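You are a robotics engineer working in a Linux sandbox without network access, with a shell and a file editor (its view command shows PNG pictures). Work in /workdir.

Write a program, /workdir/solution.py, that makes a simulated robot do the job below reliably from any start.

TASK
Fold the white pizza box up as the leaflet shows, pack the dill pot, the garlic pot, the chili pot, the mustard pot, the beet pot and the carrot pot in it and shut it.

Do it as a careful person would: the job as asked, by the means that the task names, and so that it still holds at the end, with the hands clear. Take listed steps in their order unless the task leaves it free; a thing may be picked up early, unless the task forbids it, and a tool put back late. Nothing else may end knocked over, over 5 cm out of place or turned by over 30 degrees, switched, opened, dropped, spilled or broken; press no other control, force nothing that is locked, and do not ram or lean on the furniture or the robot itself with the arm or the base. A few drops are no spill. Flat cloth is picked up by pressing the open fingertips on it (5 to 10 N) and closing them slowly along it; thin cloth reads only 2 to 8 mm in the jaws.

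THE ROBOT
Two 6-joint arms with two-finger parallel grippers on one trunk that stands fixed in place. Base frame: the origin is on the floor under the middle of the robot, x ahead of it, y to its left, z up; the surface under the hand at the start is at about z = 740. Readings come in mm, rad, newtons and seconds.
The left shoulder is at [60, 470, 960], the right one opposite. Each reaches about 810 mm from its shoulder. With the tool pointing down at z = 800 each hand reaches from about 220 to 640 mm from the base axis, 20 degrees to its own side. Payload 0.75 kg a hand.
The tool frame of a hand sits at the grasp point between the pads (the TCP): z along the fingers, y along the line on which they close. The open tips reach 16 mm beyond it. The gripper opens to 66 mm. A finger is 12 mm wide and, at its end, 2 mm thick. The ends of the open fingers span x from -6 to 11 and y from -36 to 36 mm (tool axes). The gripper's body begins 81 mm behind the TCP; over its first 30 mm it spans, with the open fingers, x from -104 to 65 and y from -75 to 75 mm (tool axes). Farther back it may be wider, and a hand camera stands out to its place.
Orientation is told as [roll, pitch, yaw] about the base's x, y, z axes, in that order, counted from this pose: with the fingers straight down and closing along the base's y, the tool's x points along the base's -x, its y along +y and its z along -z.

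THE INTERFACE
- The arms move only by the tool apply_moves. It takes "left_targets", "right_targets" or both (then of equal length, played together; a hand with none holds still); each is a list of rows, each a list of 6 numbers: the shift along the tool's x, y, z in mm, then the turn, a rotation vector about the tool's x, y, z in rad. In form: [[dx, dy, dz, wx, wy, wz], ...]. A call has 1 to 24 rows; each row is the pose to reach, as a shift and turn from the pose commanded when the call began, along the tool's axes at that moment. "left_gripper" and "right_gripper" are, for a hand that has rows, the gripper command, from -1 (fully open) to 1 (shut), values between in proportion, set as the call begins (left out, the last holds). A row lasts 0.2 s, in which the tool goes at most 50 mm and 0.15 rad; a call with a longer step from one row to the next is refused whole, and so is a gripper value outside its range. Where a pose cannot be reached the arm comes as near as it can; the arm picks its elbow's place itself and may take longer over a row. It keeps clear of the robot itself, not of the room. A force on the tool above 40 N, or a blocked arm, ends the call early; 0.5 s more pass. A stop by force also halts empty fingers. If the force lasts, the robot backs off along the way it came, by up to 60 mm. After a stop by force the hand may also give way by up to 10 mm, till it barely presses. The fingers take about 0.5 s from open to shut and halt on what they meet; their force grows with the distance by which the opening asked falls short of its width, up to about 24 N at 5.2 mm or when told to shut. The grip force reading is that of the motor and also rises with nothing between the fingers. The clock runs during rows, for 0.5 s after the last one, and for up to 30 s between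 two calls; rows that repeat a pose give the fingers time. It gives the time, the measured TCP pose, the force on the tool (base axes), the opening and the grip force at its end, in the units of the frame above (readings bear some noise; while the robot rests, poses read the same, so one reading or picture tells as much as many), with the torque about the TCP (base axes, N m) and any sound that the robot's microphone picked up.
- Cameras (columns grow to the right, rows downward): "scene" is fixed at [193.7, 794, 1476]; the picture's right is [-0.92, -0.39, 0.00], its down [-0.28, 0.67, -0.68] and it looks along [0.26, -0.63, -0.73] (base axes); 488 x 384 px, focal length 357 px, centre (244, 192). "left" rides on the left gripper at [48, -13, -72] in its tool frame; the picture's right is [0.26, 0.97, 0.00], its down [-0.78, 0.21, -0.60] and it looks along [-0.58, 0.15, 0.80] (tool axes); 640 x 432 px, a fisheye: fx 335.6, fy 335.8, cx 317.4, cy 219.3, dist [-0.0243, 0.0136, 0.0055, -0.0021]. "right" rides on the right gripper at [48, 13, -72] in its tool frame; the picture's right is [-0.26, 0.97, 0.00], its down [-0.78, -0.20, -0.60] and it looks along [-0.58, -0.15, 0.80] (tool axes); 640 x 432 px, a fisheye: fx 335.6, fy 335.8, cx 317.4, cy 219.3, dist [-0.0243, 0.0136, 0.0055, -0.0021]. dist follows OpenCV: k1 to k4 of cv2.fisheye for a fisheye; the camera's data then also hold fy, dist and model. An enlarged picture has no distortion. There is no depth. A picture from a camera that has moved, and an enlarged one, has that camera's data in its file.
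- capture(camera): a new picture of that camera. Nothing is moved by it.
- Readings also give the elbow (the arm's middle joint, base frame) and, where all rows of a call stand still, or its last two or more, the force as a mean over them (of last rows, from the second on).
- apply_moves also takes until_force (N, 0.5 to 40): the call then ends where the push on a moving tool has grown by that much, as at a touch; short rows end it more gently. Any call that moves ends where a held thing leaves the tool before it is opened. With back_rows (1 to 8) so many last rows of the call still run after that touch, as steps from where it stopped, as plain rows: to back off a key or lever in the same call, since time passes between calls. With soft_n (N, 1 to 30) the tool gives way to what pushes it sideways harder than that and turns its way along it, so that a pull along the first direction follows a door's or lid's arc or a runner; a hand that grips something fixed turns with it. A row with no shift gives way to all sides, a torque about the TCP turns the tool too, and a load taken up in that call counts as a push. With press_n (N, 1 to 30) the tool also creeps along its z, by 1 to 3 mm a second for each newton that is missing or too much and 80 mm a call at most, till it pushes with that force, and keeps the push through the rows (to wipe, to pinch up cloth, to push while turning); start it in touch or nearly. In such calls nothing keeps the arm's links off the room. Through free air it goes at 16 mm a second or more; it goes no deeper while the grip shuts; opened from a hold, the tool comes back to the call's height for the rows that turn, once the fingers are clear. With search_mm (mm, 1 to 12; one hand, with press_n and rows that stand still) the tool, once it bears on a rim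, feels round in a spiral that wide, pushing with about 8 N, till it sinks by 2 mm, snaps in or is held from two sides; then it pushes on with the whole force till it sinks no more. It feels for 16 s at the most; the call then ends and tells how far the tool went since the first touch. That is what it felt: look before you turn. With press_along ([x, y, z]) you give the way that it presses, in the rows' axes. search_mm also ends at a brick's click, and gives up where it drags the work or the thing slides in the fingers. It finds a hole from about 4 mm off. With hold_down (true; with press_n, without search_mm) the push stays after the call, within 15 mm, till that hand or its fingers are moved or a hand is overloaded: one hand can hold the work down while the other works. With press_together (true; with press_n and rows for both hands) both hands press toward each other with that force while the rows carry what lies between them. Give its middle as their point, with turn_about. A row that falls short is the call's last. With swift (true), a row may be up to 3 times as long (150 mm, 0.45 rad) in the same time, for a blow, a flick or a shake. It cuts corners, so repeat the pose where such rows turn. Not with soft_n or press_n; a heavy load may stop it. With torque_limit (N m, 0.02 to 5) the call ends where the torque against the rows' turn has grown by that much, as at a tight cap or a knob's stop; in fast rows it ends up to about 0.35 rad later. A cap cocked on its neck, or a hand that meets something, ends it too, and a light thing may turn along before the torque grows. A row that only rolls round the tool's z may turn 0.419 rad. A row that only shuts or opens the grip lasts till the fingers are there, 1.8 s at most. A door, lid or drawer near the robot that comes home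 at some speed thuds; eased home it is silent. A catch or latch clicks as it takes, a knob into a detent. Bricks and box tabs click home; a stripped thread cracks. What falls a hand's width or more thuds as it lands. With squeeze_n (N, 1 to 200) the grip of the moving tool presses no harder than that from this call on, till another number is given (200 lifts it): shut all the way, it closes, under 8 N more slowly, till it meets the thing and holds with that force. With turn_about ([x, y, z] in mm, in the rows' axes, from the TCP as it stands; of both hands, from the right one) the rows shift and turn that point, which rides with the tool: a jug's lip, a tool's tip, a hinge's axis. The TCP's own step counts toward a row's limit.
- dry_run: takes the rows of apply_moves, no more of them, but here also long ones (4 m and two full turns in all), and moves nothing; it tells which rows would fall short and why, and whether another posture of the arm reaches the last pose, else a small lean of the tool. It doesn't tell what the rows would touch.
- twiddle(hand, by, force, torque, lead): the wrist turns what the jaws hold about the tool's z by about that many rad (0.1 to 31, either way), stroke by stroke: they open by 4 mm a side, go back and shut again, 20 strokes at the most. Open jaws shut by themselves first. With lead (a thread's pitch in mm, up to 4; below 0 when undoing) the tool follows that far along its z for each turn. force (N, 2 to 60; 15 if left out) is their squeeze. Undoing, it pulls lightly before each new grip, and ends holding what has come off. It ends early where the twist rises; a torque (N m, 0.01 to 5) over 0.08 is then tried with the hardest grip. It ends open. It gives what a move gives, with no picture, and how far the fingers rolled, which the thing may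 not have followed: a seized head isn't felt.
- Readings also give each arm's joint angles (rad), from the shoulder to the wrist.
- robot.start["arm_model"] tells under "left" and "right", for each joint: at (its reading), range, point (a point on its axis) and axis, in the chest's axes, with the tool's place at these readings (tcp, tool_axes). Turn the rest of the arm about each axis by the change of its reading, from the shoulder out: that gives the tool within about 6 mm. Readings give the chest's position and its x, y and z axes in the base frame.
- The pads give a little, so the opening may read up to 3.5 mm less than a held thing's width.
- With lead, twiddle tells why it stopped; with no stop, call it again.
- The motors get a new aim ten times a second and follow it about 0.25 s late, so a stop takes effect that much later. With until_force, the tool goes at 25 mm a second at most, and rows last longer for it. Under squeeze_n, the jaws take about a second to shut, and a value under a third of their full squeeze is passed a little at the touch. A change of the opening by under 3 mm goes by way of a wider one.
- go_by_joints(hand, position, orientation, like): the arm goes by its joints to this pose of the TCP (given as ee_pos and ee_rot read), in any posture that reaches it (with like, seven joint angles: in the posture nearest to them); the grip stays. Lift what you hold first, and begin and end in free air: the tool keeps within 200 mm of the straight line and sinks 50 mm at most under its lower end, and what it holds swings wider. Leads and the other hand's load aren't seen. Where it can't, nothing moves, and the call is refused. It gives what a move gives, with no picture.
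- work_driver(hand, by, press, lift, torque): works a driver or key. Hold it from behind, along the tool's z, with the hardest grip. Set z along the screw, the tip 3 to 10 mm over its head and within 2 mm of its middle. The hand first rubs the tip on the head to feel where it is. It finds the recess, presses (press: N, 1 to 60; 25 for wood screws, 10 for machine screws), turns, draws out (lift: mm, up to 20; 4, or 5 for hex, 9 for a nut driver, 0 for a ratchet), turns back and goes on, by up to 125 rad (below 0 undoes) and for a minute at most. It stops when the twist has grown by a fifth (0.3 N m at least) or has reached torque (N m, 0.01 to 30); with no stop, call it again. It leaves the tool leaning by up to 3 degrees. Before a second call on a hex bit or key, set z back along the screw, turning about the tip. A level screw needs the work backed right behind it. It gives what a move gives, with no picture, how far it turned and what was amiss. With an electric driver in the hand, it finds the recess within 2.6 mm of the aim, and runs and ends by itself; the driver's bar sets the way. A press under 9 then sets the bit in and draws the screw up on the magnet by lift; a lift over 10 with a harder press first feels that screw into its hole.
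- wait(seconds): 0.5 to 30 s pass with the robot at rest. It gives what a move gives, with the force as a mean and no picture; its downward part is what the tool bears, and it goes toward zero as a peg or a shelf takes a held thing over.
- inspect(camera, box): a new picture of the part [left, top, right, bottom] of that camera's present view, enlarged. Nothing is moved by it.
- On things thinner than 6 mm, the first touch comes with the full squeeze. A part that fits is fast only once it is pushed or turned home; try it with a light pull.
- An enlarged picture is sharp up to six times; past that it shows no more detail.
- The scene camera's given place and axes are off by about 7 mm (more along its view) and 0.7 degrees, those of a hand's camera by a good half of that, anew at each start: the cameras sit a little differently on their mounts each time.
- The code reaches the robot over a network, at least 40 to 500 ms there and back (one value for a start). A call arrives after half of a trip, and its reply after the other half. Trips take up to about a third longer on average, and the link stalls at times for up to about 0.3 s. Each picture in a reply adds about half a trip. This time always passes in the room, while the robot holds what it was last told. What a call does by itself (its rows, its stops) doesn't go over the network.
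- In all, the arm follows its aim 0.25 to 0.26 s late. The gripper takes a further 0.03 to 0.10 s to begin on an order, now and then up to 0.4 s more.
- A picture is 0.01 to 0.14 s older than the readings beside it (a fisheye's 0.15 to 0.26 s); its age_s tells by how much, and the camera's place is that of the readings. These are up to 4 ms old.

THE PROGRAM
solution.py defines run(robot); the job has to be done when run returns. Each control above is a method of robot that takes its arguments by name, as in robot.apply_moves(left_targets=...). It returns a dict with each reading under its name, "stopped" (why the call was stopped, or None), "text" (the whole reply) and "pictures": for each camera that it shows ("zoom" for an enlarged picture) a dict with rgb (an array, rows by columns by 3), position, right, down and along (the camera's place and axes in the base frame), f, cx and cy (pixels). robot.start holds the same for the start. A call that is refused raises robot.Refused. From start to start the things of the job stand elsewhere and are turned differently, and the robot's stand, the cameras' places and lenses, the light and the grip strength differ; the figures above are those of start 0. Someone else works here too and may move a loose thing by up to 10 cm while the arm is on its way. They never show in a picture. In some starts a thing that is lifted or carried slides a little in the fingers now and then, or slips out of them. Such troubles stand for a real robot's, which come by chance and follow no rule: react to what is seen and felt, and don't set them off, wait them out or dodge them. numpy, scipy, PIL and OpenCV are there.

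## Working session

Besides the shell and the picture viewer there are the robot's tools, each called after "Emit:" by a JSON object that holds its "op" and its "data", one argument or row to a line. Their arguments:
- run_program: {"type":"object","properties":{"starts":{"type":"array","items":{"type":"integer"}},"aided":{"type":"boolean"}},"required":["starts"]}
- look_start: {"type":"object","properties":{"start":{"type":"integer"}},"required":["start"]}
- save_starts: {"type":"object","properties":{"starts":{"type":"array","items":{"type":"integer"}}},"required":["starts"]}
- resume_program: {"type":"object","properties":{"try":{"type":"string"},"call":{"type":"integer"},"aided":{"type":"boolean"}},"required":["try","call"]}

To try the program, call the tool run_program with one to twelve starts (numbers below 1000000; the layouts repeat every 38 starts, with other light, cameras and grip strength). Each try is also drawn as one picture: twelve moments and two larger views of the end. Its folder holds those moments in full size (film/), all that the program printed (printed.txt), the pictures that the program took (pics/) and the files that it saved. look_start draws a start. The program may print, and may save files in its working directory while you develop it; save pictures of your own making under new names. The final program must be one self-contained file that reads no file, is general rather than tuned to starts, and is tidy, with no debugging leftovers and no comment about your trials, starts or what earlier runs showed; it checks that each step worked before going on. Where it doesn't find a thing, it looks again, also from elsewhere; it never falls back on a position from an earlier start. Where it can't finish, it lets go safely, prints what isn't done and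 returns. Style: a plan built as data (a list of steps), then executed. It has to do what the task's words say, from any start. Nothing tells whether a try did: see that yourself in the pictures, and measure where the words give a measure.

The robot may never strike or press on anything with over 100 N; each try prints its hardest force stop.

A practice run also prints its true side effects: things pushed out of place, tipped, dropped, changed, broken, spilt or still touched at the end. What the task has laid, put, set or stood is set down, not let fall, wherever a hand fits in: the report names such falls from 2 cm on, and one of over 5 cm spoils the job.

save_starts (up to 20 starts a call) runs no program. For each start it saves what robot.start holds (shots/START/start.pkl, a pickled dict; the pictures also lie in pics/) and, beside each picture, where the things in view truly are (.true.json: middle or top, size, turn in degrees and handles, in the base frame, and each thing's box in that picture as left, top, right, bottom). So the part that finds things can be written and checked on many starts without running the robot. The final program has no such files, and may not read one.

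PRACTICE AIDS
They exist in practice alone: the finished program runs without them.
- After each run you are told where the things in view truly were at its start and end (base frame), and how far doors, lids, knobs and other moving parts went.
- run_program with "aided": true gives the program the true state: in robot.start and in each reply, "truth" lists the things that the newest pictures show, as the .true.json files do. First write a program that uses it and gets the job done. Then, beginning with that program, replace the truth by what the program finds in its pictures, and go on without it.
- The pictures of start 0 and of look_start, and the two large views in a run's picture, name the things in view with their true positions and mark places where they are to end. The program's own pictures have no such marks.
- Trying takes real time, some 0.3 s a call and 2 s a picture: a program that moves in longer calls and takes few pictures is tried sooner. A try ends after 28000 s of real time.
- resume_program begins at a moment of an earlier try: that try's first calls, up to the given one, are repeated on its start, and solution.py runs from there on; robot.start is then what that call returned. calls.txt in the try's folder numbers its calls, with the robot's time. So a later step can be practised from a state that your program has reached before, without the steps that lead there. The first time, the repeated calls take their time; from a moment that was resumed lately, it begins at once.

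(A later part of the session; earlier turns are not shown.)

Emit:
{"op": "resume_program", "data": {
  "try": "014_start15",
  "call": 24,
  "aided": true
}}

```text
start 15: the program ran to its end; ended at 666 s after 509 calls; force stops 3, the hardest at 60 N; side effects: cn board was pushed out of place; picture: runs/037_start15/film.png
truly, at the start (base frame, mm): white pizza box middle [395.0, 236.0, 741.0], turned -11.0 degrees; dill pot middle [514.0, -20.0, 752.0], turned -24.0 degrees; white pizza box inside top [396.0, 237.0, 743.0], turned -11.0 degrees; garlic pot middle [583.0, -192.0, 752.0], turned -119.0 degrees; chili pot middle [393.0, -92.0, 752.0], turned 168.0 degrees; mustard pot middle [468.0, -202.0, 752.0], turned -83.0 degrees; beet pot middle [368.0, -21.0, 752.0], turned 66.0 degrees; carrot pot middle [496.0, -120.0, 752.0], turned 120.0 degrees; white pizza box front wall middle [374.0, 122.0, 741.0], turned to -0.0 degrees (shut 90.0, open 0.0); white pizza box wall top middle [369.0, 95.0, 741.0], turned to -0.0 degrees (shut 90.0, open 0.0); white pizza box left side middle [286.0, 256.0, 741.0], turned to 0.0 degrees (shut 90.0, open 0.0); white pizza box left front ear middle [265.0, 140.0, 741.0], turned to -0.0 degrees (shut 90.0, open 0.0); white pizza box inner wall middle [364.0, 68.0, 741.0], turned to 0.0 degrees (shut 90.0, open 0.0); white pizza box right side middle [504.0, 215.0, 741.0], turned to 0.0 degrees (shut 90.0, open 0.0); white pizza box right front ear middle [482.0, 100.0, 741.0], turned to -0.0 degrees (shut 90.0, open 0.0); white pizza box back wall middle [416.0, 349.0, 741.0], turned to -0.0 degrees (shut 90.0, open 0.0)
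truly, at the end (base frame, mm): white pizza box middle [312.0, 309.0, 742.0], turned -6.0 degrees; dill pot middle [514.0, -20.0, 752.0], turned -24.0 degrees; white pizza box inside top [312.0, 311.0, 743.0], turned -6.0 degrees; garlic pot middle [583.0, -192.0, 752.0], turned -119.0 degrees; chili pot middle [393.0, -92.0, 752.0], turned 168.0 degrees; mustard pot middle [468.0, -202.0, 752.0], turned -83.0 degrees; beet pot middle [368.0, -21.0, 752.0], turned 66.0 degrees; carrot pot middle [496.0, -120.0, 752.0], turned 120.0 degrees; white pizza box left front ear middle [234.0, 216.0, 772.0], turned to 65.3 degrees (shut 90.0, open 0.0); white pizza box left side middle [219.0, 319.0, 765.0], turned to 74.6 degrees (shut 90.0, open 0.0); white pizza box front wall middle [300.0, 194.0, 741.0], turned to 0.0 degrees (shut 90.0, open 0.0); white pizza box right front ear middle [372.0, 200.0, 773.0], turned to 60.6 degrees (shut 90.0, open 0.0); white pizza box wall top middle [297.0, 167.0, 742.0], turned to 4.3 degrees (shut 90.0, open 0.0); white pizza box inner wall middle [294.0, 142.0, 752.0], turned to 19.8 degrees (shut 90.0, open 0.0); white pizza box left back ear middle [253.0, 415.0, 771.0], turned to 65.6 degrees (shut 90.0, open 0.0); white pizza box right side middle [406.0, 299.0, 764.0], turned to 69.3 degrees (shut 90.0, open 0.0)
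truly, parts that move: white pizza box front wall turns from 90 (shut) to 0 (open) degrees: -0 at the start, -2.6 to 0.6 on the way, 0 at the end; white pizza box wall top turns from 90 (shut) to 0 (open) degrees: -0 at the start, -0.9 to 22.8 on the way, 4.3 at the end; white pizza box left side turns from 90 (shut) to 0 (open) degrees: 0 at the start, 0 to 137.6 on the way, 74.6 at the end; white pizza box left front ear turns from 90 (shut) to 0 (open) degrees: -0 at the start, -6 to 128.7 on the way, 65.3 at the end; white pizza box inner wall turns from 90 (shut) to 0 (open) degrees: 0 at the start, -0.3 to 132.2 on the way, 19.8 at the end; white pizza box right side turns from 90 (shut) to 0 (open) degrees: 0 at the start, 0 to 135.8 on the way, 69.3 at the end; white pizza box right front ear turns from 90 (shut) to 0 (open) degrees: -0 at the start, -2.5 to 117.3 on the way, 60.6 at the end; white pizza box back wall turns from 90 (shut) to 0 (open) degrees: -0 at the start, -0.2 to 0.3 on the way, -0.1 at the end
 ; 
476 released: A 12 -1 4 B 73 -1 4 ph -0 w 61/0 F -2 -2 6 | -1 1 -0 66 61 75 69 | -10 2 0 
483 plant: A -3 1 6 B 61 1 3 ph -2 w 65/0 F -2 -4 34 | -2 1 1 66 61 75 69 | -4 1 0 
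486 squeeze: A 17 0 5 B 55 1 4 ph -1 w 39/4 F 11 2 17 | -2 1 1 66 61 75 69 | -6 1 0 
487 lean: A 17 0 4 B 51 1 6 ph 4 w 34/0 F 9 2 28 | -0 3 15 66 61 75 69 | -6 0 0 
490 released: A 15 -1 5 B 75 -0 4 ph -0 w 60/0 F -2 -1 5 | -2 2 0 65 61 75 69 | -2 0 -0 
497 plant: A -3 2 6 B 62 1 4 ph -2 w 65/0 F -6 -6 29 | -2 1 1 65 61 75 69 | -1 0 0 
500 squeeze: A 13 1 5 B 58 1 4 ph -2 w 45/4 F 6 -0 13 | -2 2 0 65 61 75 69 | -4 0 0 
501 lean: A 18 1 4 B 54 0 6 ph 4 w 36/0 F 6 4 15 | -0 3 16 65 61 75 69 | -4 0 0 
504 released: A 16 -0 4 B 76 0 4 ph -0 w 61/1 F -0 -1 4 | -1 1 0 65 61 75 69 | -0 -0 0 
504 up: A 16 -0 4 B 76 0 4 ph -0 w 61/1 F -0 -1 4 | -1 1 0 65 61 75 69 | -0 -0 0 
box [311.0, 336.0, 742.0] -6.0 0 ls=75 rs=69 fw=-1 wt=4 lbe=66 lfe=65 rbe=66 iw=19 rfe=61
510 hover: A 89 -2 36 B 142 -2 61 ph 25 w 58/0 F 1 2 -2 | -1 4 19 65 61 75 69 | 0 0 0 
511 roll: A 87 -2 11 B 139 -2 35 ph 25 w 58/0 F -1 0 3 | -1 3 9 65 61 75 69 | -1 1 0 
512 roll: A 63 -2 51 B 117 -2 73 ph 22 w 58/0 F 2 2 -3 | -1 4 19 65 61 75 69 | -1 0 0 
513 roll: A 26 -1 73 B 80 -0 93 ph 20 w 58/0 F 1 2 -1 | -1 4 19 65 61 75 69 | -1 0 0 
514 roll: A -14 -1 69 B 42 -1 86 ph 17 w 58/0 F 2 3 -2 | -1 4 19 65 61 75 69 | -1 0 0 
515 roll: A -40 -2 45 B 16 -2 60 ph 15 w 58/0 F 1 -1 1 | -1 4 19 65 61 75 69 | -1 0 0 
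516 down: A -36 -2 36 B 22 -2 44 ph 8 w 58/0 F -1 -1 1 | -1 4 19 65 61 75 69 | -1 0 0 
517 down: A -31 -2 28 B 27 -2 31 ph 3 w 58/0 F -2 -2 0 | -1 4 19 65 61 75 69 | -1 0 0 
518 down: A -25 -2 23 B 33 -2 22 ph -0 w 58/0 F -1 -2 0 | -1 4 19 65 61 75 69 | -1 0 0 
520 pinch: A -26 0 14 B 18 0 14 ph -0 w 44/0 F 0 1 2 | -1 4 19 65 61 75 69 | -1 0 0 
521 pinch: A -24 -0 15 B 10 -0 15 ph 0 w 34/0 F 1 3 -2 | -1 4 19 65 61 75 69 | -1 0 0 
522 pinch: A -23 -0 15 B 1 -0 15 ph -0 w 24/0 F 1 3 -2 | -1 4 19 65 61 75 69 | -1 0 0 
523 pinch: A -13 -1 17 B 3 -1 17 ph -0 w 16/0 F -1 -1 -1 | -1 4 19 65 61 75 69 | -1 0 0 
524 pinch: A -5 -2 15 B 1 -2 14 ph -1 w 6/0 F -0 -2 1 | -1 4 19 65 61 75 69 | -1 0 0 
525 full: A -1 -1 14 B -1 -1 14 ph -0 w 0/24 F -1 -0 0 | -1 4 19 65 61 75 69 | -1 0 0 
527 slide: A -3 -4 9 B -3 -4 9 ph -0 w 0/24 F 0 0 2 | -1 4 19 65 61 75 69 | -1 0 0 
528 slide: A -3 -4 4 B -3 -4 4 ph -0 w 0/24 F -2 -4 6 | 0 4 19 65 61 75 69 | -1 2 0 
529 open: A -6 -0 4 B 33 -0 4 ph -0 w 40/0 F -4 -2 6 | -0 4 20 65 61 75 69 | 26 4 0
```

```bash
cd /workdir; wc -l *.py; cat core.py
```

```text
  278 core.py
   17 e1.py
   18 e2.py
   19 e3.py
   19 e4.py
   15 e5.py
   14 e6.py
   31 e7.py
   43 fold.py
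   19 geo.py
   23 kin.py
   96 lib0.py
   15 mont.py
  157 ops.py
   25 rect.py
   11 solution.py
   17 summ.py
   12 t.py
   21 top.py
   87 vis.py
  937 total
import numpy as np, cv2, pickle
from scipy import ndimage as ndi
from scipy.optimize import least_squares
from scipy.spatial.transform import Rotation as Rot
np.set_printoptions(precision=1,suppress=True,linewidth=200)
A=lambda *v:np.array(v,float)
R0=np.diag([-1.,1,-1])
def rv(v): return cv2.Rodrigues(np.asarray(v,float))[0]
def lv(R): return Rot.from_matrix(R).as_rotvec()
def Rz(d): return rv([0,0,np.radians(d)])
def Ry(d): return rv([0,np.radians(d),0])
def Rx(d): return rv([np.radians(d),0,0])
def rpy2R(r): return Rot.from_euler('xyz',r).as_matrix()@R0
def R2rpy(R): return Rot.from_matrix(R@R0).as_euler('xyz')
def tool(az,tilt,spin=0): return Rz(az)@Ry(-tilt)@R0@Rz(spin)
L1,L2,L3,OFF=305.94,300.0,199.7,0.1974
SH={'left':np.array([60.,470,960]),'right':np.array([60.,-470,960])}
QLO=np.array([-3.05,-1.815,0.035,-3.05,-1.83,-3.05]); QHI=np.array([3.05,1.2217,3.106,3.05,2.199,3.05])
def fk(h,q,links=False):
    s=-1 if h=='left' else 1
    A=rv([0,0,s*q[0]]); B=A@rv([0,q[1],0]); e=SH[h]+B@[L1*np.sin(OFF),0,L1*np.cos(OFF)]
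    C=B@rv([0,q[2],0]); w=e+C[:,2]*L2
    D=C@rv([0,0,s*q[3]]); E=D@rv([0,q[4],0]); F=E@rv([0,0,s*q[5]])
    p=w+F[:,2]*L3
    if links: return p,F,[SH[h],SH[h],e,w,w,w],[s*A[:,2],A[:,1],B[:,1],s*C[:,2],D[:,1],s*E[:,2]]
    return p,F
def ik(h,p,R):
    """joint angles and the least margin (rad) to a limit; margin<0 if out of reach"""
    s=-1 if h=='left' else 1
    w=p-R[:,2]*L3-SH[h]; az=np.arctan2(w[1],w[0]); r=np.hypot(w[0],w[1]); d=np.hypot(r,w[2])
    if d>L1+L2-1: return None,-(d-L1-L2+1)/100-.01
    up=np.arctan2(r,w[2]); a=np.arccos((L1*L1+d*d-L2*L2)/(2*L1*d)); b=np.arccos((L2*L2+d*d-L1*L1)/(2*L2*d))
    q1=up-a-OFF; q2=up+b-q1
    M=(rv([0,0,az])@rv([0,q1+q2,0])).T@R
    q4=np.arccos(np.clip(M[2,2],-1,1)); q3=np.arctan2(M[1,2],M[0,2]); q5=np.arctan2(M[2,1],-M[2,0])
    q=np.array([s*az,q1,q2,s*q3,q4,s*q5])
    return q,min(np.min(q-QLO),np.min(QHI-q),q4-.15)
KQ=A(65,250,200,90,120,10)
def give(h,q,F,at):
    p,R,P,Ax=fk(h,q,True); p=p+R@at
    return np.array([ax@np.cross((p-pp)/1000,F) for pp,ax in zip(P,Ax)])/KQ
def joints(r,h): return np.delete(np.array(r[h+'_joint angles']),2)
EDGES=[((0,-191.55),(30,-191.55)),((34,-194.5),(61.5,-194.5)),((65.5,-191.5),(80.7,-191.5)),((80.7,-191.5),(83.6,-147)),((89,-147.3),(122.5,-147.3)),((122.5,-147),(132.5,-127)),((132.45,-127),(132.45,-88.2)),((134.35,-88.2),(134.35,88.2)),((132.45,88.2),(132.45,122)),((133.45,122.5),(123.2,142.8)),((122.5,144.4),(92,144.45)),((121.8,188),(121.8,290)),((122.3,291.1),(83.8,306.2)),((78.2,310.4),(66.6,349.3)),((65.5,353.3),(0,353.3))]
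class Pic:
    def __init__(s,d):
        s.rgb=d['rgb']; s.d=d; s.p=np.array(d['position'],float)
        U,_,V=np.linalg.svd(np.c_[d['right'],d['down'],d['along']]); s.R=U@V
        s.f=np.array([d['f'],d.get('fy',d['f'])]); s.c=np.array([d['cx'],d['cy']])-.5
        s.k=d['dist'] if d.get('model')=='fisheye' else None
        im=s.rgb.astype('f4'); s.blue=cv2.GaussianBlur(im[...,2],(0,0),.7)
        g=cv2.GaussianBlur(im,(0,0),1); mx=g.max(2); ratio=g[...,2]/(g[...,0]+1)
        s.white=np.percentile(g[...,2][(ratio>.6)&(mx>90)],80) if ((ratio>.6)&(mx>90)).sum()>200 else 180.
        s.card=(ratio>.62)&(g[...,2]>.5*s.white)
        dark=cv2.morphologyEx((mx<.42*s.white).astype('u1'),cv2.MORPH_OPEN,np.ones((7,7)))
        s.dark=cv2.dilate(dark,np.ones((7,7)))>0
    def uv(s,X):
        if s.k is None: return s.c+s.f*X[...,:2]/np.maximum(X[...,2:],1)
        r=np.hypot(X[...,0],X[...,1])+1e-9; t=np.arctan2(r,X[...,2]); t2=t*t; k=s.k
        return s.c+s.f*X[...,:2]*(t*(1+t2*(k[0]+t2*(k[1]+t2*(k[2]+t2*k[3]))))/r)[...,None]
    def proj(s,P,p=None,R=None): return s.uv((np.asarray(P,float)-(s.p if p is None else p))@(s.R if R is None else R))
    def ray(s,uv):
        m=(np.asarray(uv,float)-s.c)/s.f
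        if s.k is None: X=np.concatenate([m,np.ones(m.shape[:-1]+(1,))],-1); return X/np.linalg.norm(X,axis=-1,keepdims=True)
        td=np.linalg.norm(m,axis=-1)+1e-9; t=td.copy(); k=s.k
        for _ in range(8): t2=t*t; t=td/(1+t2*(k[0]+t2*(k[1]+t2*(k[2]+t2*k[3]))))
        return np.concatenate([m*(np.sin(t)/td)[...,None],np.cos(t)[...,None]],-1)
def samp(img,uv,fill=0):
    uv=np.asarray(uv,'f4'); sh=uv.shape[:-1]; uv=uv.reshape(sh[0],-1,2)
    return cv2.remap(img.astype('f4'),uv[...,0],uv[...,1],cv2.INTER_LINEAR,borderValue=fill).reshape(sh+img.shape[2:])
def model_pts(edges=EDGES,step=4,z=3):
    P=[];N=[];I=[]
    for i,(a,b) in enumerate(edges):
        a=np.array(a,float);b=np.array(b,float);L=np.linalg.norm(b-a);t=(b-a)/L;n=np.array([t[1],-t[0]])
        for u in np.linspace(2.5,L-2.5,max(2,int(L/step))):
            for m in(1,-1):
                q=a+t*u;P.append([m*q[0],q[1],z]);N.append([m*n[0],n[1],0]);I.append(i)
    return np.array(P),np.array(N),np.array(I)
def find_edges(pic,uv,nv,rad):
    o=np.arange(-rad-2,rad+2.1,.5); S=uv[:,None]+nv[:,None]*o[:,None]
    b=samp(pic.blue,S); bad=samp(pic.dark,S,1)>.3
    g=(b[:,:-4]-b[:,4:])/pic.white; oo=o[2:-2]; g[bad[:,2:-2]|bad[:,:-4]|bad[:,4:]]=0
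    pk=(g[:,1:-1]>=g[:,:-2])&(g[:,1:-1]>g[:,2:])&(g[:,1:-1]>.13)&(g[:,:-2]>0)&(g[:,2:]>0)
    sc=np.where(pk,np.minimum(g[:,1:-1],.3)/(1+(oo[1:-1]/rad)**2),0); j=sc.argmax(1)+1; i=np.arange(len(uv))
    a,c,d=g[i,j-1],g[i,j],g[i,j+1]
    off=oo[j]+.25*(a-d)/np.minimum(a-2*c+d,-1e-6)
    return off,sc.max(1)>0,~bad[:,len(o)//2]
def fit_cam(pic,p,R,P,N,rads=(30,20,12,6,3,3),sp=12,sr=.1):
    """camera pose (p,R) in the frame of the model points"""
    p0,Ra=p.copy(),R.copy(); piv=R[:,2]*90
    for rad in rads:
        uv=pic.proj(P,p,R); T=np.cross(N,[0,0,1.]); tv=pic.proj(P+T,p,R)-uv; nv=np.c_[tv[:,1],-tv[:,0]]; nv/=np.linalg.norm(nv,axis=1)[:,None]+1e-9
        nv*=np.sign(((pic.proj(P+N,p,R)-uv)*nv).sum(1))[:,None]
        off,ok,vis=find_edges(pic,uv,nv,rad)
        tgt=uv[ok]+nv[ok]*off[ok,None]
        for it in range(4):
            def res(x): return ((pic.proj(P[ok],p+x[:3],rv(x[3:])@R)-tgt)*nv[ok]).sum(1)
            r=res(np.zeros(6)); E=np.diag([.1]*3+[.001]*3); J=np.array([(res(e)-r)/e.max() for e in E]).T
            sg=max(.5,rad/6); w=1/(1+(r/sg)**2)/sg**2/4
            W=np.diag([1/sp**2]*3+[1/sr**2]*3); d=np.r_[p-p0,lv(R@Ra.T)]
            H=J.T@(J*w[:,None])+W
            x=-np.linalg.solve(H,J.T@(w*r)+W@d); p=p+x[:3]; R=rv(x[3:])@R
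    return p,R,dict(r=r,ok=ok,vis=vis,tgt=tgt,good=(abs(r)<1).sum(),nvis=vis.sum(),H=H,nv=nv)
MOUNT={'left':(np.array([48.4,-12.9,-72.2]),np.array([[.2565,.9665,0],[-.7758,.2059,-.5965],[-.5765,.153,.8026]]).T)}
MOUNT['right']=(MOUNT['left'][0]*[1,-1,1],np.diag([1,-1,1.])@MOUNT['left'][1]@np.diag([-1,1,1.]))
TIPS=[np.array([[-48.1,-7.1],[1.7,-15.6],[-1.7,15.6],[-20.7,52.9]]),np.array([[44.7,11.1],[6.3,-13.0],[-6.3,13.0],[1.0,52.4]])]
TIP0=[np.array([213.,141]),np.array([419.5,191])]
def find_tips(pic,hand,shape=TIPS,at=TIP0,full=False):
    g=np.log(cv2.GaussianBlur(pic.rgb.astype('f4').max(2),(0,0),.7)+20); out=[]; R=[]
    lin=cv2.GaussianBlur(pic.rgb.astype('f4').max(2),(0,0),.7)
    mir=lambda u:u if hand=='left' else np.stack([2*pic.c[0]-u[...,0],u[...,1]],-1)
    for poly,c,sg in zip(shape,at,(1,-1)):
        P=[];N=[]
        for a,b in zip(poly,poly[1:]):
            t=(b-a)/np.linalg.norm(b-a)
            for u in np.linspace(.12,.88,12): P.append(a+(b-a)*u); N.append(sg*np.array([t[1],-t[0]]))
        P=np.array(P);N=np.array(N)
        G=np.stack(np.meshgrid(np.arange(-28,29.),np.arange(-28,29.)),-1).reshape(-1,1,2)+c
        sc=np.minimum(samp(g,mir(G+P+2*N))-samp(g,mir(G+P-2*N)),.7).mean(1); c=G[sc.argmax(),0]
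        for it in range(3):
            o=np.arange(-5,5.1,.5); b=samp(lin,mir((c+P)[:,None]+N[:,None]*o[:,None])); d=np.maximum(b[:,2:]-b[:,:-2],0)**2
            off=(d*o[1:-1]).sum(1)/(d.sum(1)+1e-6); w=np.minimum(d.max(1)/300,1)/(1+(off/(2 if it==0 else .8))**2)
            x=np.linalg.solve(N.T@(N*w[:,None])+1e-3*np.eye(2),N.T@(w*off)); c=c+x
        out.append(mir(c)); R.append((off-N@x,sc.max()))
    return (np.array(out),R) if full else np.array(out)
TIP=A(4.3,0,16.3)
MP,MN,MI=model_pts()
class Arm:
    def __init__(s,bot,h):
        s.b=bot; s.h=h; s.dq=np.zeros(6); s.mount=MOUNT[h]; s.cmd=s.read()
        s.up=np.radians([.12,.6,.55,.1,.35,.15]); s.dn=np.radians([.12,1.15,.5,.25,.45,.15]); s.dir=np.zeros(6); s.dz=0
    def read(s): return np.array(s.b.last[s.h+'_ee_pos']),rpy2R(s.b.last[s.h+'_ee_rot'])
    def q(s):
        j=joints(s.b.last,s.h); q,_=ik(s.h,*s.read())
        return j if q is None or abs(q-j).max()>.02 else (q+j)/2
    def pose(s): return fk(s.h,s.q()+s.dq)
    def opening(s): return s.b.last[s.h+'_opening']
    def force(s): return np.array(s.b.last[s.h+'_contact_force'])
    def solve(s,p,R):
        q,m=ik(s.h,p,R)
        if q is None: raise RuntimeError(f'{s.h} unreachable {p} {m}')
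        q=q-s.dq
        if (q>QHI-.005).any() or (q<QLO).any(): raise RuntimeError(f'{s.h} limit {p} {np.degrees(q)}')
        return q
    def rows(s,way,step,ang,push=None,joint=False,stiff=False,load=None):
        p,R=s.aim if stiff else s.pose(); q=s.solve(p,R) if stiff else s.q(); qs=[]; s.aim=way[-1]
        for pp,RR in way:
            pp=np.array(pp,float); w=lv(R.T@RR)
            if joint:
                q0=s.solve(p,R); q1=s.solve(pp,RR); k=max(1,int(np.ceil(abs(q1-q0)@[600,600,450,0,200,0]/step)),int(np.ceil(abs(q1-q0).max()/ang)))
                qs+=[q0+(q1-q0)*i/k for i in range(1,k+1)]
            else:
                k=max(1,int(np.ceil(max(np.linalg.norm(pp-p)/step,np.linalg.norm(w)/ang))))
                qs+=[s.solve(p+(pp-p)*i/k,R@rv(w*i/k)) for i in range(1,k+1)]
            p,R=pp,RR
        out=[]
        for g in qs:
            d=g-q; mv=(abs(d)>(.002 if stiff else .0007))&(stiff is not True); s.dir=np.where(mv,np.sign(d),s.dir); q=np.where(mv,g,q)
            c=g+np.where(s.dir>0,s.up,np.where(s.dir<0,-s.dn,0))
            if load is not None: c=c+give(s.h,g,*load)
            c=np.clip(c,QLO+.002,QHI-.002); c[2]=max(c[2],.21)
            P,Q=fk(s.h,c); out.append((P if push is None else P+push,Q))
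        s.goal=qs[-1]; s.moved=qs[-1]-(qs[-3] if len(qs)>2 else s.q())
        fine=[]; p,R=s.cmd
        for P,Q in out:
            w=lv(R.T@Q); k=int(np.ceil(max(np.linalg.norm(P-p)/48,np.linalg.norm(w)/.145,1e-6)))
            fine+=[(p+(P-p)*i/k,R@rv(w*i/k)) for i in range(1,k+1)]; p,R=P,Q
        return fine
    def learn(s):
        qc,_=ik(s.h,*s.cmd)
        if qc is None: return
        e=qc-s.q(); ok=abs(s.moved)>.01
        s.up=np.where(ok&(s.moved>0),s.up+.4*(np.clip(e,-.01,.035)-s.up),s.up); s.dn=np.where(ok&(s.moved<0),s.dn+.4*(np.clip(-e,-.01,.035)-s.dn),s.dn)
    def go(s,way,grip=None,step=35,ang=.13,push=None,joint=False,free=False,stiff=False,load=None,**kw):
        r=s.b.send({s.h:s.rows(way,step,ang,push,joint,stiff,load)},{s.h:grip},**kw)
        if free and not r['stopped']: s.learn()
        return r
    def to(s,p,R,tol=.7,n=4,via=[],**kw):
        s.go(list(via)+[(p,R)],free=True,**kw); return s.settle(p,R,tol,n)
    def settle(s,p,R,tol=.7,n=4):
        g=s.solve(p,R)
        for i in range(n):
            P,Q=s.pose()
            if np.linalg.norm(P-p)<tol and np.linalg.norm(lv(Q@R.T))<.008: return True
            e=g-s.q(); qc,_=ik(s.h,*s.cmd); big=abs(e)>A(.0008,.0008,.001,.003,.002,.004)
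            rev=big&(np.sign(e)!=s.dir)
            c=np.where(rev,g+np.where(e>0,s.up,-s.dn)*.85,np.where(big,qc+e,qc)); s.dir=np.where(big,np.sign(e),s.dir)
            P,Q=fk(s.h,np.clip(c,QLO,QHI))
            if np.linalg.norm(P-s.cmd[0])>45 or np.linalg.norm(lv(Q@s.cmd[1].T))>.14: return False
            s.b.send({s.h:[(P,Q)]},{})
        return False
    def grip(s,g,n=3,**kw): return s.b.send({s.h:[s.cmd]*n},{s.h:g},**kw)
    def tip(s,side=0):
        p,R=s.pose(); return p+R@(TIP+[0,side*s.opening()/2,0])
    def look(s):
        pic=Pic(s.b.cap(s.h)); pic.q=s.camq(pic); pic.p,pic.R=s.cam(pic.q); return pic
    def camq(s,pic):
        mp,mR=MOUNT[s.h]; R=pic.R@mR.T; return ik(s.h,pic.p-R@mp,R)[0]
    def cam(s,q,dq=None,mount=None):
        p,R=fk(s.h,q+(s.dq if dq is None else dq)); mp,mR=mount or s.mount; return p+R@mp,R@mR
    def calibrate(s,views,c,yaw,fixed=False):
        tips=np.median([find_tips(v[0],s.h) for v in views],0); mp,mR=MOUNT[s.h]; pic0=views[0][0]
        sg=1 if s.h=='left' else -1; T=np.array([TIP+[0,-sg*32.9,0],TIP+[0,sg*32.9,0]])
        def parts(x): return np.radians(x[:6]),(mp+x[6:9],rv(np.radians(x[9:12]))@mR),c+x[12:15],yaw+x[15]
        sig=A(1.5,1,1,1.5,2,3,3,3,3,.4,.4,.4,*([.3,.3,.3,.1] if fixed else [20,20,1.5,3]))
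        def f(x):
            dq,m,cc,y=parts(x); Q=Rz(y); out=[x/sig,(pic0.proj(T,*m)-tips).ravel()/.7]
            for pic,P,tgt,nv in views:
                p,R=s.cam(pic.q,dq,m); r=((pic.proj(P,Q.T@(p-cc),Q.T@R)-tgt)*nv).sum(1)
                out.append(r/np.sqrt(np.sqrt(1+(r/.7)**2))/1.2)
            return np.concatenate(out)
        o=least_squares(f,np.zeros(16)); s.dq,s.mount,c,yaw=parts(o.x)
        print('cal',s.h,np.round(o.x,2).tolist(),'tips',o.fun[16:20]*.7,'px %.2f'%(np.median(abs(o.fun[20:]))*1.2))
        return c,yaw
class Bot:
    def __init__(s,robot):
        s.r=robot; s.last=robot.start; s.n=0; s.T={}; s.x={}; s.c=s.yaw=s.sc=None; s.upd(robot.start)
        s.L=Arm(s,'left'); s.R=Arm(s,'right'); s.arm={'left':s.L,'right':s.R}
    def upd(s,r):
        for t in r.get('truth') or []: s.T[t['name'].replace('white pizza box','').strip() or 'box']=t
    def send(s,P,G,**kw):
        n=max(len(v) for v in P.values())
        for a in range(0,n,24):
            k=dict(kw); part={h:[v[min(i,len(v)-1)] for i in range(a,min(n,a+24))] for h,v in P.items()}
            for h,v in part.items():
                p0,Ra=s.arm[h].cmd
                k[h+'_targets']=[np.r_[Ra.T@(p-p0),lv(Ra.T@R)].tolist() for p,R in v]
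                if G.get(h) is not None: k[h+'_gripper']=float(G[h])
            s.last=r=s.r.apply_moves(**k); s.n+=1; s.upd(r)
            for h in P: s.arm[h].cmd=part[h][-1]
            L=[l for l in r['text'].split('\n') if not l.startswith(('left_','right_','chest','clock','left joints','right joints','stops so'))]
            if L: print('   TXT',s.n,' | '.join(L).replace('the commanded pose is now the measured one','').replace('(the readings are from after the stop)','').replace('approached as far as the arm can','')[:110])
            if r['stopped'] or 'out of reach' in r['text']:
                for h in P: s.arm[h].cmd=s.arm[h].read(); s.arm[h].dir=np.zeros(6)
                break
        s.keep()
        return s.last
    def keep(s):
        with open('st.pkl','ab') as f: pickle.dump((s.n,s.state()),f)
    def resume(s,run,n):
        with open(f'/workdir/runs/{run}/st.pkl','rb') as f:
            while True:
                try: k,d=pickle.load(f)
                except EOFError: break
                if k<=n: best=d
        s.n=n; s.c,s.yaw,s.sc=best['c'],best['yaw'],best['sc']; s.x=best.get('x',{})
        for h in best['arms']: s.arm[h].__dict__.update(best['arms'][h])
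    def mark(s,t): s.keep(); print('== MARK',t,s.n)
    def cap(s,c):
        r=s.r.capture(camera=c); s.n+=1; s.upd(r); return r['pictures'][c]
    def zoom(s,c,box):
        r=s.r.inspect(camera=c,box=[int(b) for b in box]); s.n+=1; s.upd(r); return r['pictures']['zoom']
    def zoom_at(s,p,half):
        c=s.sc; d=np.array(p)-c['position']; z=d@c['along']
        u=c['cx']+c['f']*(d@c['right'])/z; v=c['cy']+c['f']*(d@c['down'])/z; k=half*c['f']/z
        return s.zoom('scene',[max(0,u-k*1.27),max(0,v-k),min(488,u+k*1.27),min(384,v+k)])
    def ang(s):
        b=s.T['box']; ab=lambda k:''.join(w[0] for w in k.split())
        return f"box {b['centre']} {b['yaw']} {b['tilt']} "+' '.join(f"{ab(k)}={t['now']:.0f}" for k,t in s.T.items() if 'now' in t and abs(t['now'])>0.9)
    def W(s,*v): return s.c+Rz(s.yaw)@A(*v)
    def inv(s,p): return Rz(-s.yaw)@(p-s.c)
    def survey(s):
        a=s.L; views=[]; sh=SH['left']
        for tgt,spin,tilt,hgt in (((0,40),0,15,230),((0,150),80,20,170),((0,-30),150,10,150),((0,60),-70,25,150),((0,-20),-140,5,190)):
            t=s.W(*tgt,0); az=np.degrees(np.arctan2(*(t-sh)[1::-1]))
            R=Rz(az+spin)@Ry(tilt)@R0; look=R@MOUNT['left'][1][:,2]
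            for shift in range(0,200,20):
                p=t-look*hgt/-look[2]-R@MOUNT['left'][0]+(sh-t)*[1,1,0]/np.linalg.norm((sh-t)[:2])*shift
                p[0]=np.clip(p[0],260,s.c[0]+40)
                if ik('left',p,R)[1]>.1: break
            a.go([(p,R)],joint=True,free=True); a.grip(-1,2); pic=a.look(); Q=Rz(s.yaw)
            pp,RR,i=fit_cam(pic,Q.T@(pic.p-s.c),Q.T@pic.R,MP,MN)
            if i['good']>.7*i['nvis']: views.append((pic,MP[i['ok']],i['tgt'],i['nv'][i['ok']]))
        s.c,s.yaw=a.calibrate(views,s.c,s.yaw); print('box',s.c,s.yaw,len(views))
    def state(s): return dict(c=s.c,yaw=s.yaw,sc=s.sc,x=s.x,arms={h:{k:v for k,v in a.__dict__.items() if k!='b'} for h,a in s.arm.items()})
    def save(s,name): pickle.dump((s.n,s.state()),open(name+'.pkl','wb')); print('saved',name,'at call',s.n)
    def load(s,path):
        s.n,d=pickle.load(open(path,'rb')); s.c,s.yaw,s.sc=d['c'],d['yaw'],d['sc']
        for h in d['arms']: s.arm[h].__dict__.update(d['arms'][h])
```

```bash
cd /workdir; cat ops.py; cat solution.py
```

```text
from core import *
Z=A(0,0,1)
def log(v,*a):
    if v: print(*a)
    with open('log.txt','a') as f: print(*a,file=f)
def G(w): return float(np.clip(1-2*w/66,-1,1))
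def U(d): return A(np.cos(np.radians(d)),np.sin(np.radians(d)),0)
def tpose(B):
    b=B.T['box']; c=A(*b['centre']); P=[(A(0,0,0),c)]
    for n,q in (('left side',(-86.5,0)),('right side',(86.5,0)),('front wall',(0,-91.7)),('back wall',(0,91.6))):
        if n in B.T:
            w=A(*B.T[n]['pivot'])
            if np.linalg.norm((c+Rz(b['yaw'])@A(*q,0)-w)[:2])<2.2: P.append((A(*q,0),w))
    m=np.array([p[0] for p in P]); w=np.array([p[1] for p in P]); mm=m-m.mean(0); ww=w-w.mean(0)
    y0=np.radians(b['yaw']); k=4000
    yaw=np.degrees(np.arctan2((mm[:,0]*ww[:,1]-mm[:,1]*ww[:,0]).sum()+k*np.sin(y0),(mm[:,:2]*ww[:,:2]).sum()+k*np.cos(y0)))
    return w.mean(0)-Rz(yaw)@m.mean(0),yaw
def tsync(B):
    c,y=tpose(B)
    if 'off' not in B.x: B.x['off']=(B.c-Rz(B.yaw-y)@c,B.yaw-y)
    t,d=B.x['off']; B.c[:2]=(Rz(d)@c+t)[:2]; B.yaw=y+d
class Site:
    """A frame on the box: finger A is planted, finger B lies in direction `head` from it."""
    def __init__(s,B,h,az,names=(),sg=None,a=None,z=0):
        s.B=B; s.a=a or B.L; s.h=h; s.az=az; s.names=names; s.d=0; s.lat=0; s.z=z; s.head=0; s.pitch=0; s.sync(); s.sg=sg or s.pick(); s.verbose=True
    def sync(s): s.H=s.B.W(*s.h,s.z); s.Q=Rz(s.B.yaw+s.az); s.u=s.Q[:,0]
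    def pick(s,head=0):
        m=[]
        for s.sg in (1,-1):
            q,_=ik(s.a.h,*s.pose((0,0,10),10,30,head)); m.append(abs(q[5]))
        return (1,-1)[int(np.argmin(m))]
    def pose(s,P,phi,w,head=None,pitch=None):
        head=s.head if head is None else head; pitch=s.pitch if pitch is None else pitch
        M=s.Q@Rz(head)@Ry(-phi)@Rx(pitch); e=M[:,0]; z=-M[:,2]; R=np.c_[np.cross(s.sg*e,z),s.sg*e,z]
        lift=2*max(0,np.sin(np.radians(phi)))+5.5*abs(np.sin(np.radians(pitch)))
        return s.H+s.Q@A(*P)+Z*lift+e*w/2-R@TIP,R
    def tip(s,k=-1): return s.Q.T@(s.a.tip(k*s.sg)-s.H)
    def here(s,z=3): t=s.tip(); return A(t[0],t[1],z)
    def phi(s): return np.degrees(np.arcsin(s.sg*s.a.pose()[1][2,1]))
    def say(s,t):
        a=s.a; B=s.B; c,y=tpose(B); t0,d=B.x['off']; c=Rz(d)@c+t0; H=c+Rz(y+d)@A(*s.h,0); r=lambda v:' '.join('%.0f'%x for x in v)
        log(s.verbose,f"{B.n} {t}: A {r(s.tip())} B {r(s.tip(1))} ph {s.phi():.0f} w {a.opening():.0f}/{B.last[a.h+'_gripper_force']:.0f} F {r(s.Q.T@a.force())} |",r([B.T[n]['now'] if n in B.T else -999 for n in s.names]),'|',r((s.Q.T@(H-s.H))[:2]),'%.0f'%(y+d-B.yaw),B.T['box']['tilt'] or '')
    def press(s,way,mode=True,again=True,**kw):
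        for k in range(3):
            r=s.a.go(way,load=(-s.d*Z-s.lat*s.u,TIP+[0,-s.sg*s.a.opening()/2,0]),stiff=mode,**kw)
            if not r['stopped'] or not again: break
            mode=False
            if 'force' in r['stopped']: s.d*=.75
        return r
    def fb(s,F,lat=None,k=.4):
        f=s.a.force()
        if not s.B.last['stopped']: s.d+=k*(F-f[2])
        s.d=np.clip(s.d,F-9,F+6)
        if lat is not None: s.lat=lat
    def hover(s,P,phi,w,z=80):
        a=s.a; p,R=a.pose(); via=[]
        if a.tip()[2]<s.H[2]+z-5: a.go([(p+Z*(s.H[2]+z-a.tip()[2]),R)])
        a.to(*s.pose((P[0],P[1],z),phi,w),joint=True,grip=G(w),squeeze_n=200,tol=2,n=1)
    def plant(s,P,phi,w,F=9):
        a=s.a; s.d=s.lat=0; s.P=A(*P)
        a.to(*s.pose((P[0],P[1],P[2]+5),phi,w),step=15,grip=G(w),squeeze_n=200)
        a.go([s.pose(P,phi,w)],step=2); s.d=F*.45; s.press([s.pose(P,phi,w)]); s.say('plant')
    def lean(s,phis,F,lat,wmin=-1):
        for phi in phis:
            w=s.a.opening(); s.fb(F,lat); s.press([s.pose(s.here(),phi,w)],'track',wmin<0,ang=.05)
            if s.a.opening()<wmin: s.say('slip'); return False
        s.say('lean'); return True
    def stroke(s,L,th,a0=13,sq=16,F=22,lat=7,top=44,p0=-2.4):
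        a=s.a; e=L*np.cos(np.radians(th)); w=min(66,e+a0+5); s.plant((-a0,0,3),-2.5,w)
        s.fb(10); s.press([s.pose((.5-a0,0,3),-2.5,w-6)]*3,grip=G(w-12),squeeze_n=7)
        w=a.opening(); P=s.here(); s.lat=4
        s.d=F-4; s.press([s.pose(P,p0-2,w),s.pose(P,p0,w)],'track')
        s.fb(F,lat); s.press([s.pose(P,p0,w)]*3,grip=G(w-20),squeeze_n=sq); s.say('squeeze')
        for phi in (4,14,24,34,top):
            s.fb(F,lat); s.press([s.pose(s.here(),phi,a.opening())],'track',False,ang=.06)
            if s.B.last[a.h+'_gripper_force']<4 and not s.B.last['stopped']: break
        s.say('lean'); s.release()
    def release(s,w=60):
        s.lat=0; s.d=min(s.d,12); P=s.here(); ph=s.phi(); s.press([s.pose(P,ph,s.a.opening())]); s.jaws(P,ph,w,9,30)
        s.d=0; s.a.go([s.pose(P+Z*5,ph,w),s.pose(P+Z*5,0,w)]); s.say('released')
    def raise_(s,L,a0=13,ang=None):
        s.hover((-a0,0),-3,min(66,L+a0+5)); ang=ang or (lambda:sum(s.B.T[n]['now'] for n in s.names))
        for k in range(7):
            th=ang()
            if th>33: break
            s.stroke(L,th,a0); tsync(s.B); s.sync()
        return th
    def clamp(s,L,th,a0=7,top=42):
        w=min(66,L*np.cos(np.radians(th))+a0+5); s.plant((-a0,0,3),-1,w,F=25); s.d=18; P=s.P
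        s.jaws(P,0,w-12,18,6); s.say('start'); s.press([s.pose(P,8,s.a.opening())],'track'); s.jaws(P,8,3,18,10); s.say('clamp')
        s.press([s.pose(P,8,2)]*2,grip=1,squeeze_n=200)
        for ph in (25,top): s.fb(16); s.press([s.pose(P,ph,2)],'track',ang=.08)
        s.say('lean'); s.d=12; s.press([s.pose(P,4,2)],'track'); s.jaws(P,4,50,9,25); s.say('open')
        s.d=0; s.a.go([s.pose(P+Z*5,4,50)])
    def jaws(s,P,phi,w,F,step=7):
        w0=s.a.opening(); n=max(1,int(np.ceil(abs(w-w0)/step)))
        for k in range(1,n+1):
            ww=w0+(w-w0)*k/n; s.fb(F,k=.3); s.press([s.pose(P,phi,ww)],'track',grip=G(ww))
    def over(s,a0,theta,F=20,phi=28):
        s.plant((-a0,0,3),1,66,F=25); P=s.P; s.d=F
        s.jaws(P,3,a0+12,F,12); s.press([s.pose(P,phi,s.a.opening())],'track',ang=.08); s.say('leant')
        t=np.radians(theta); w=(a0*np.sin(t)+1.5+1.5*np.cos(t))/np.sin(t-np.radians(phi))
        s.jaws(P,phi,w+6,F)
        a0=-s.tip()[0]; s.jaws(P,phi,(a0*np.sin(t)+1.5+1.5*np.cos(t))/np.sin(t-np.radians(phi))+1,F); s.say('over')
        s.jaws(P,phi,a0+8,F-6,9); s.press([s.pose(P,8,s.a.opening())],'track'); s.jaws(P,8,66,8,20); s.say('opened')
        s.d=0; s.a.go([s.pose(P+Z*77,8,66)]); s.verbose=True; s.say('left')
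def side(B,m,v=False,over=150):
    tsync(B); f=Site(B,(m*86.5,0),0 if m>0 else 180,['right side' if m>0 else 'left side']); f.verbose=v
    th=f.raise_(47.9); f.clamp(47.9,th); tsync(B); f.sync()
    if over: f.over(40,over)
def ear(B,m,n,v=True):
    """m: +1 right, n: +1 back. Site x = along the unfolded ear, y = +-inward"""
    tsync(B); nm=('right' if m>0 else 'left'); f=Site(B,(m*86.5,n*88.2),90*n,[nm+(' back ear' if n>0 else ' front ear'),nm+' side']); f.verbose=v
    k=m*n; f.sg=f.pick(0); f.head=-k*52; P=(-23,k*23,3); f.hover(P,3,66); f.plant(P,3,66,F=20); f.d=16
    for hd,w in ((-40,58),(-20,48),(5,38),(25,24),(42,9)):
        f.head=k*hd; f.press([f.pose(P,3,f.a.opening())],'track',ang=.08); f.fb(18)
        f.press([f.pose(P,3,w)]*2,'track',grip=G(w)); f.say('ear')
    f.head=k*15; f.press([f.pose(P,3,9)],'track'); f.jaws(P,3,50,10,22); f.d=0; f.a.go([f.pose((P[0],P[1],85),3,50)]); f.verbose=True; f.say('left')
def shot(B,name,at=(0,0),spin=0,hgt=200,tilt=10):
    a=B.L; t=B.W(*at,0); sh=SH['left']; p,R=a.pose()
    if p[2]<830: a.go([(A(p[0],p[1],840),R)])
    R=Rz(B.yaw+spin)@Ry(tilt)@R0; look=R@MOUNT['left'][1][:,2]; p0=t-look*hgt/-look[2]-R@MOUNT['left'][0]
    for shift in range(0,300,20):
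        p=p0+(sh-t)*[1,1,0]/np.linalg.norm((sh-t)[:2])*shift; p[0]=max(p[0],260)
        if ik('left',p,R)[1]>.1: break
    a.go([(p,R)],joint=True,free=True,grip=-1); a.grip(-1,1); pic=a.look(); tsync(B)
    pickle.dump((pic.d,pic.p,pic.R,B.c,B.yaw,B.T),open(f'shot_{name}.pkl','wb')); cv2.imwrite(f'shot_{name}.png',pic.rgb[...,::-1]); return pic
def anchor(B,h='left'):
    a=B.arm[h]; p,R=a.read(); p=p+Z*20
    B.last=B.r.go_by_joints(hand=h,position=p.tolist(),orientation=R2rpy(R).tolist()); B.n+=1; B.upd(B.last); a.cmd=(p,R); a.dir=np.zeros(6)
def now(B,*n): return [B.T[k]['now'] for k in n]
def chain(t1,t2,t3,r):
    """point on the inner wall's upper face, r from its hinge; site x outward, z up"""
    d=lambda t:A(np.cos(np.radians(t)),0,np.sin(np.radians(t)))
    return Z*1.5+47.9*d(t1)+6.8*d(t1+t2)+r*d(t1+t2+t3)+1.5*d(t1+t2+t3-90)
FN=['front wall','wall top','inner wall','left front ear','right front ear','left side','right side']
def front(B,v=False):
    tsync(B); f=Site(B,(0,-144),-90,['wall top','inner wall']); f.verbose=v
    th=f.raise_(47.5); f.clamp(47.5,th,a0=9); tsync(B); f.sync(); f.over(38,146)
    tsync(B); f=Site(B,(0,-91.7),-90,FN); f.hover((-7,0),-2,66,z=90)
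    for k in range(7):
        th=now(B,'front wall')[0]; e=56*np.cos(np.radians(th))
        if th>33: break
        f.stroke(56,th,a0=min(14,62-e)); tsync(B); f.sync()
    f.stroke(56,th,a0=62-e,sq=10,F=18,lat=2); f.say('up'); f.a.go([f.pose(f.here(100),0,60)])
    return f
def roll(B):
    tsync(B); f=Site(B,(0,-91.7),-90,FN); a=f.a; t1,t2,t3=now(B,*FN[:3]); r=37
    P=chain(t1,t2,t3,r); f.hover(P,25,58,z=P[2]+25); f.say('hover')
    for u in (0,.25,.5,.75,1):
        P=chain(t1+(90-t1)*u,t2,t3+(100-t3)*u,r); a.go([f.pose(P,25-10*u,58)],step=6); f.say('roll')
    for t,ph in ((115,8),(130,3),(142,0)):
        P=chain(90,t2,t,r); a.go([f.pose(P,ph,58)],step=6); f.say('down')
    B.zoom_at(f.H,110)
    for w in (44,34,24,16,6):
        a.go([f.pose((min(P[0]+(58-w),4-w) if w<34 else P[0],0,18),0,w)]*2,grip=G(w)); f.say('pinch')
    a.grip(1,3); f.say('full'); B.zoom_at(f.H,110); return f
import sys; sys.path.insert(0,'/workdir')
from ops import *
def run(robot):
    B=Bot(robot); B.load('/workdir/runs/014_start15/cal.pkl'); a=B.L
    side(B,-1); side(B,1)
    for m,n in ((1,-1),(-1,-1),(1,1),(-1,1)): ear(B,m,n,False)
    print(B.ang()); front(B); shot(B,'front',(0,-60)); print(B.ang())
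    f=roll(B); w=a.opening(); P=f.here(18)
    for z in (12,6):
        P[2]=z; a.go([f.pose(P,0,w)],step=3); f.say('slide')
    a.go([f.pose(P,0,40)]*3,grip=G(40)); f.say('open'); shot(B,'rolled',(0,-60))
```

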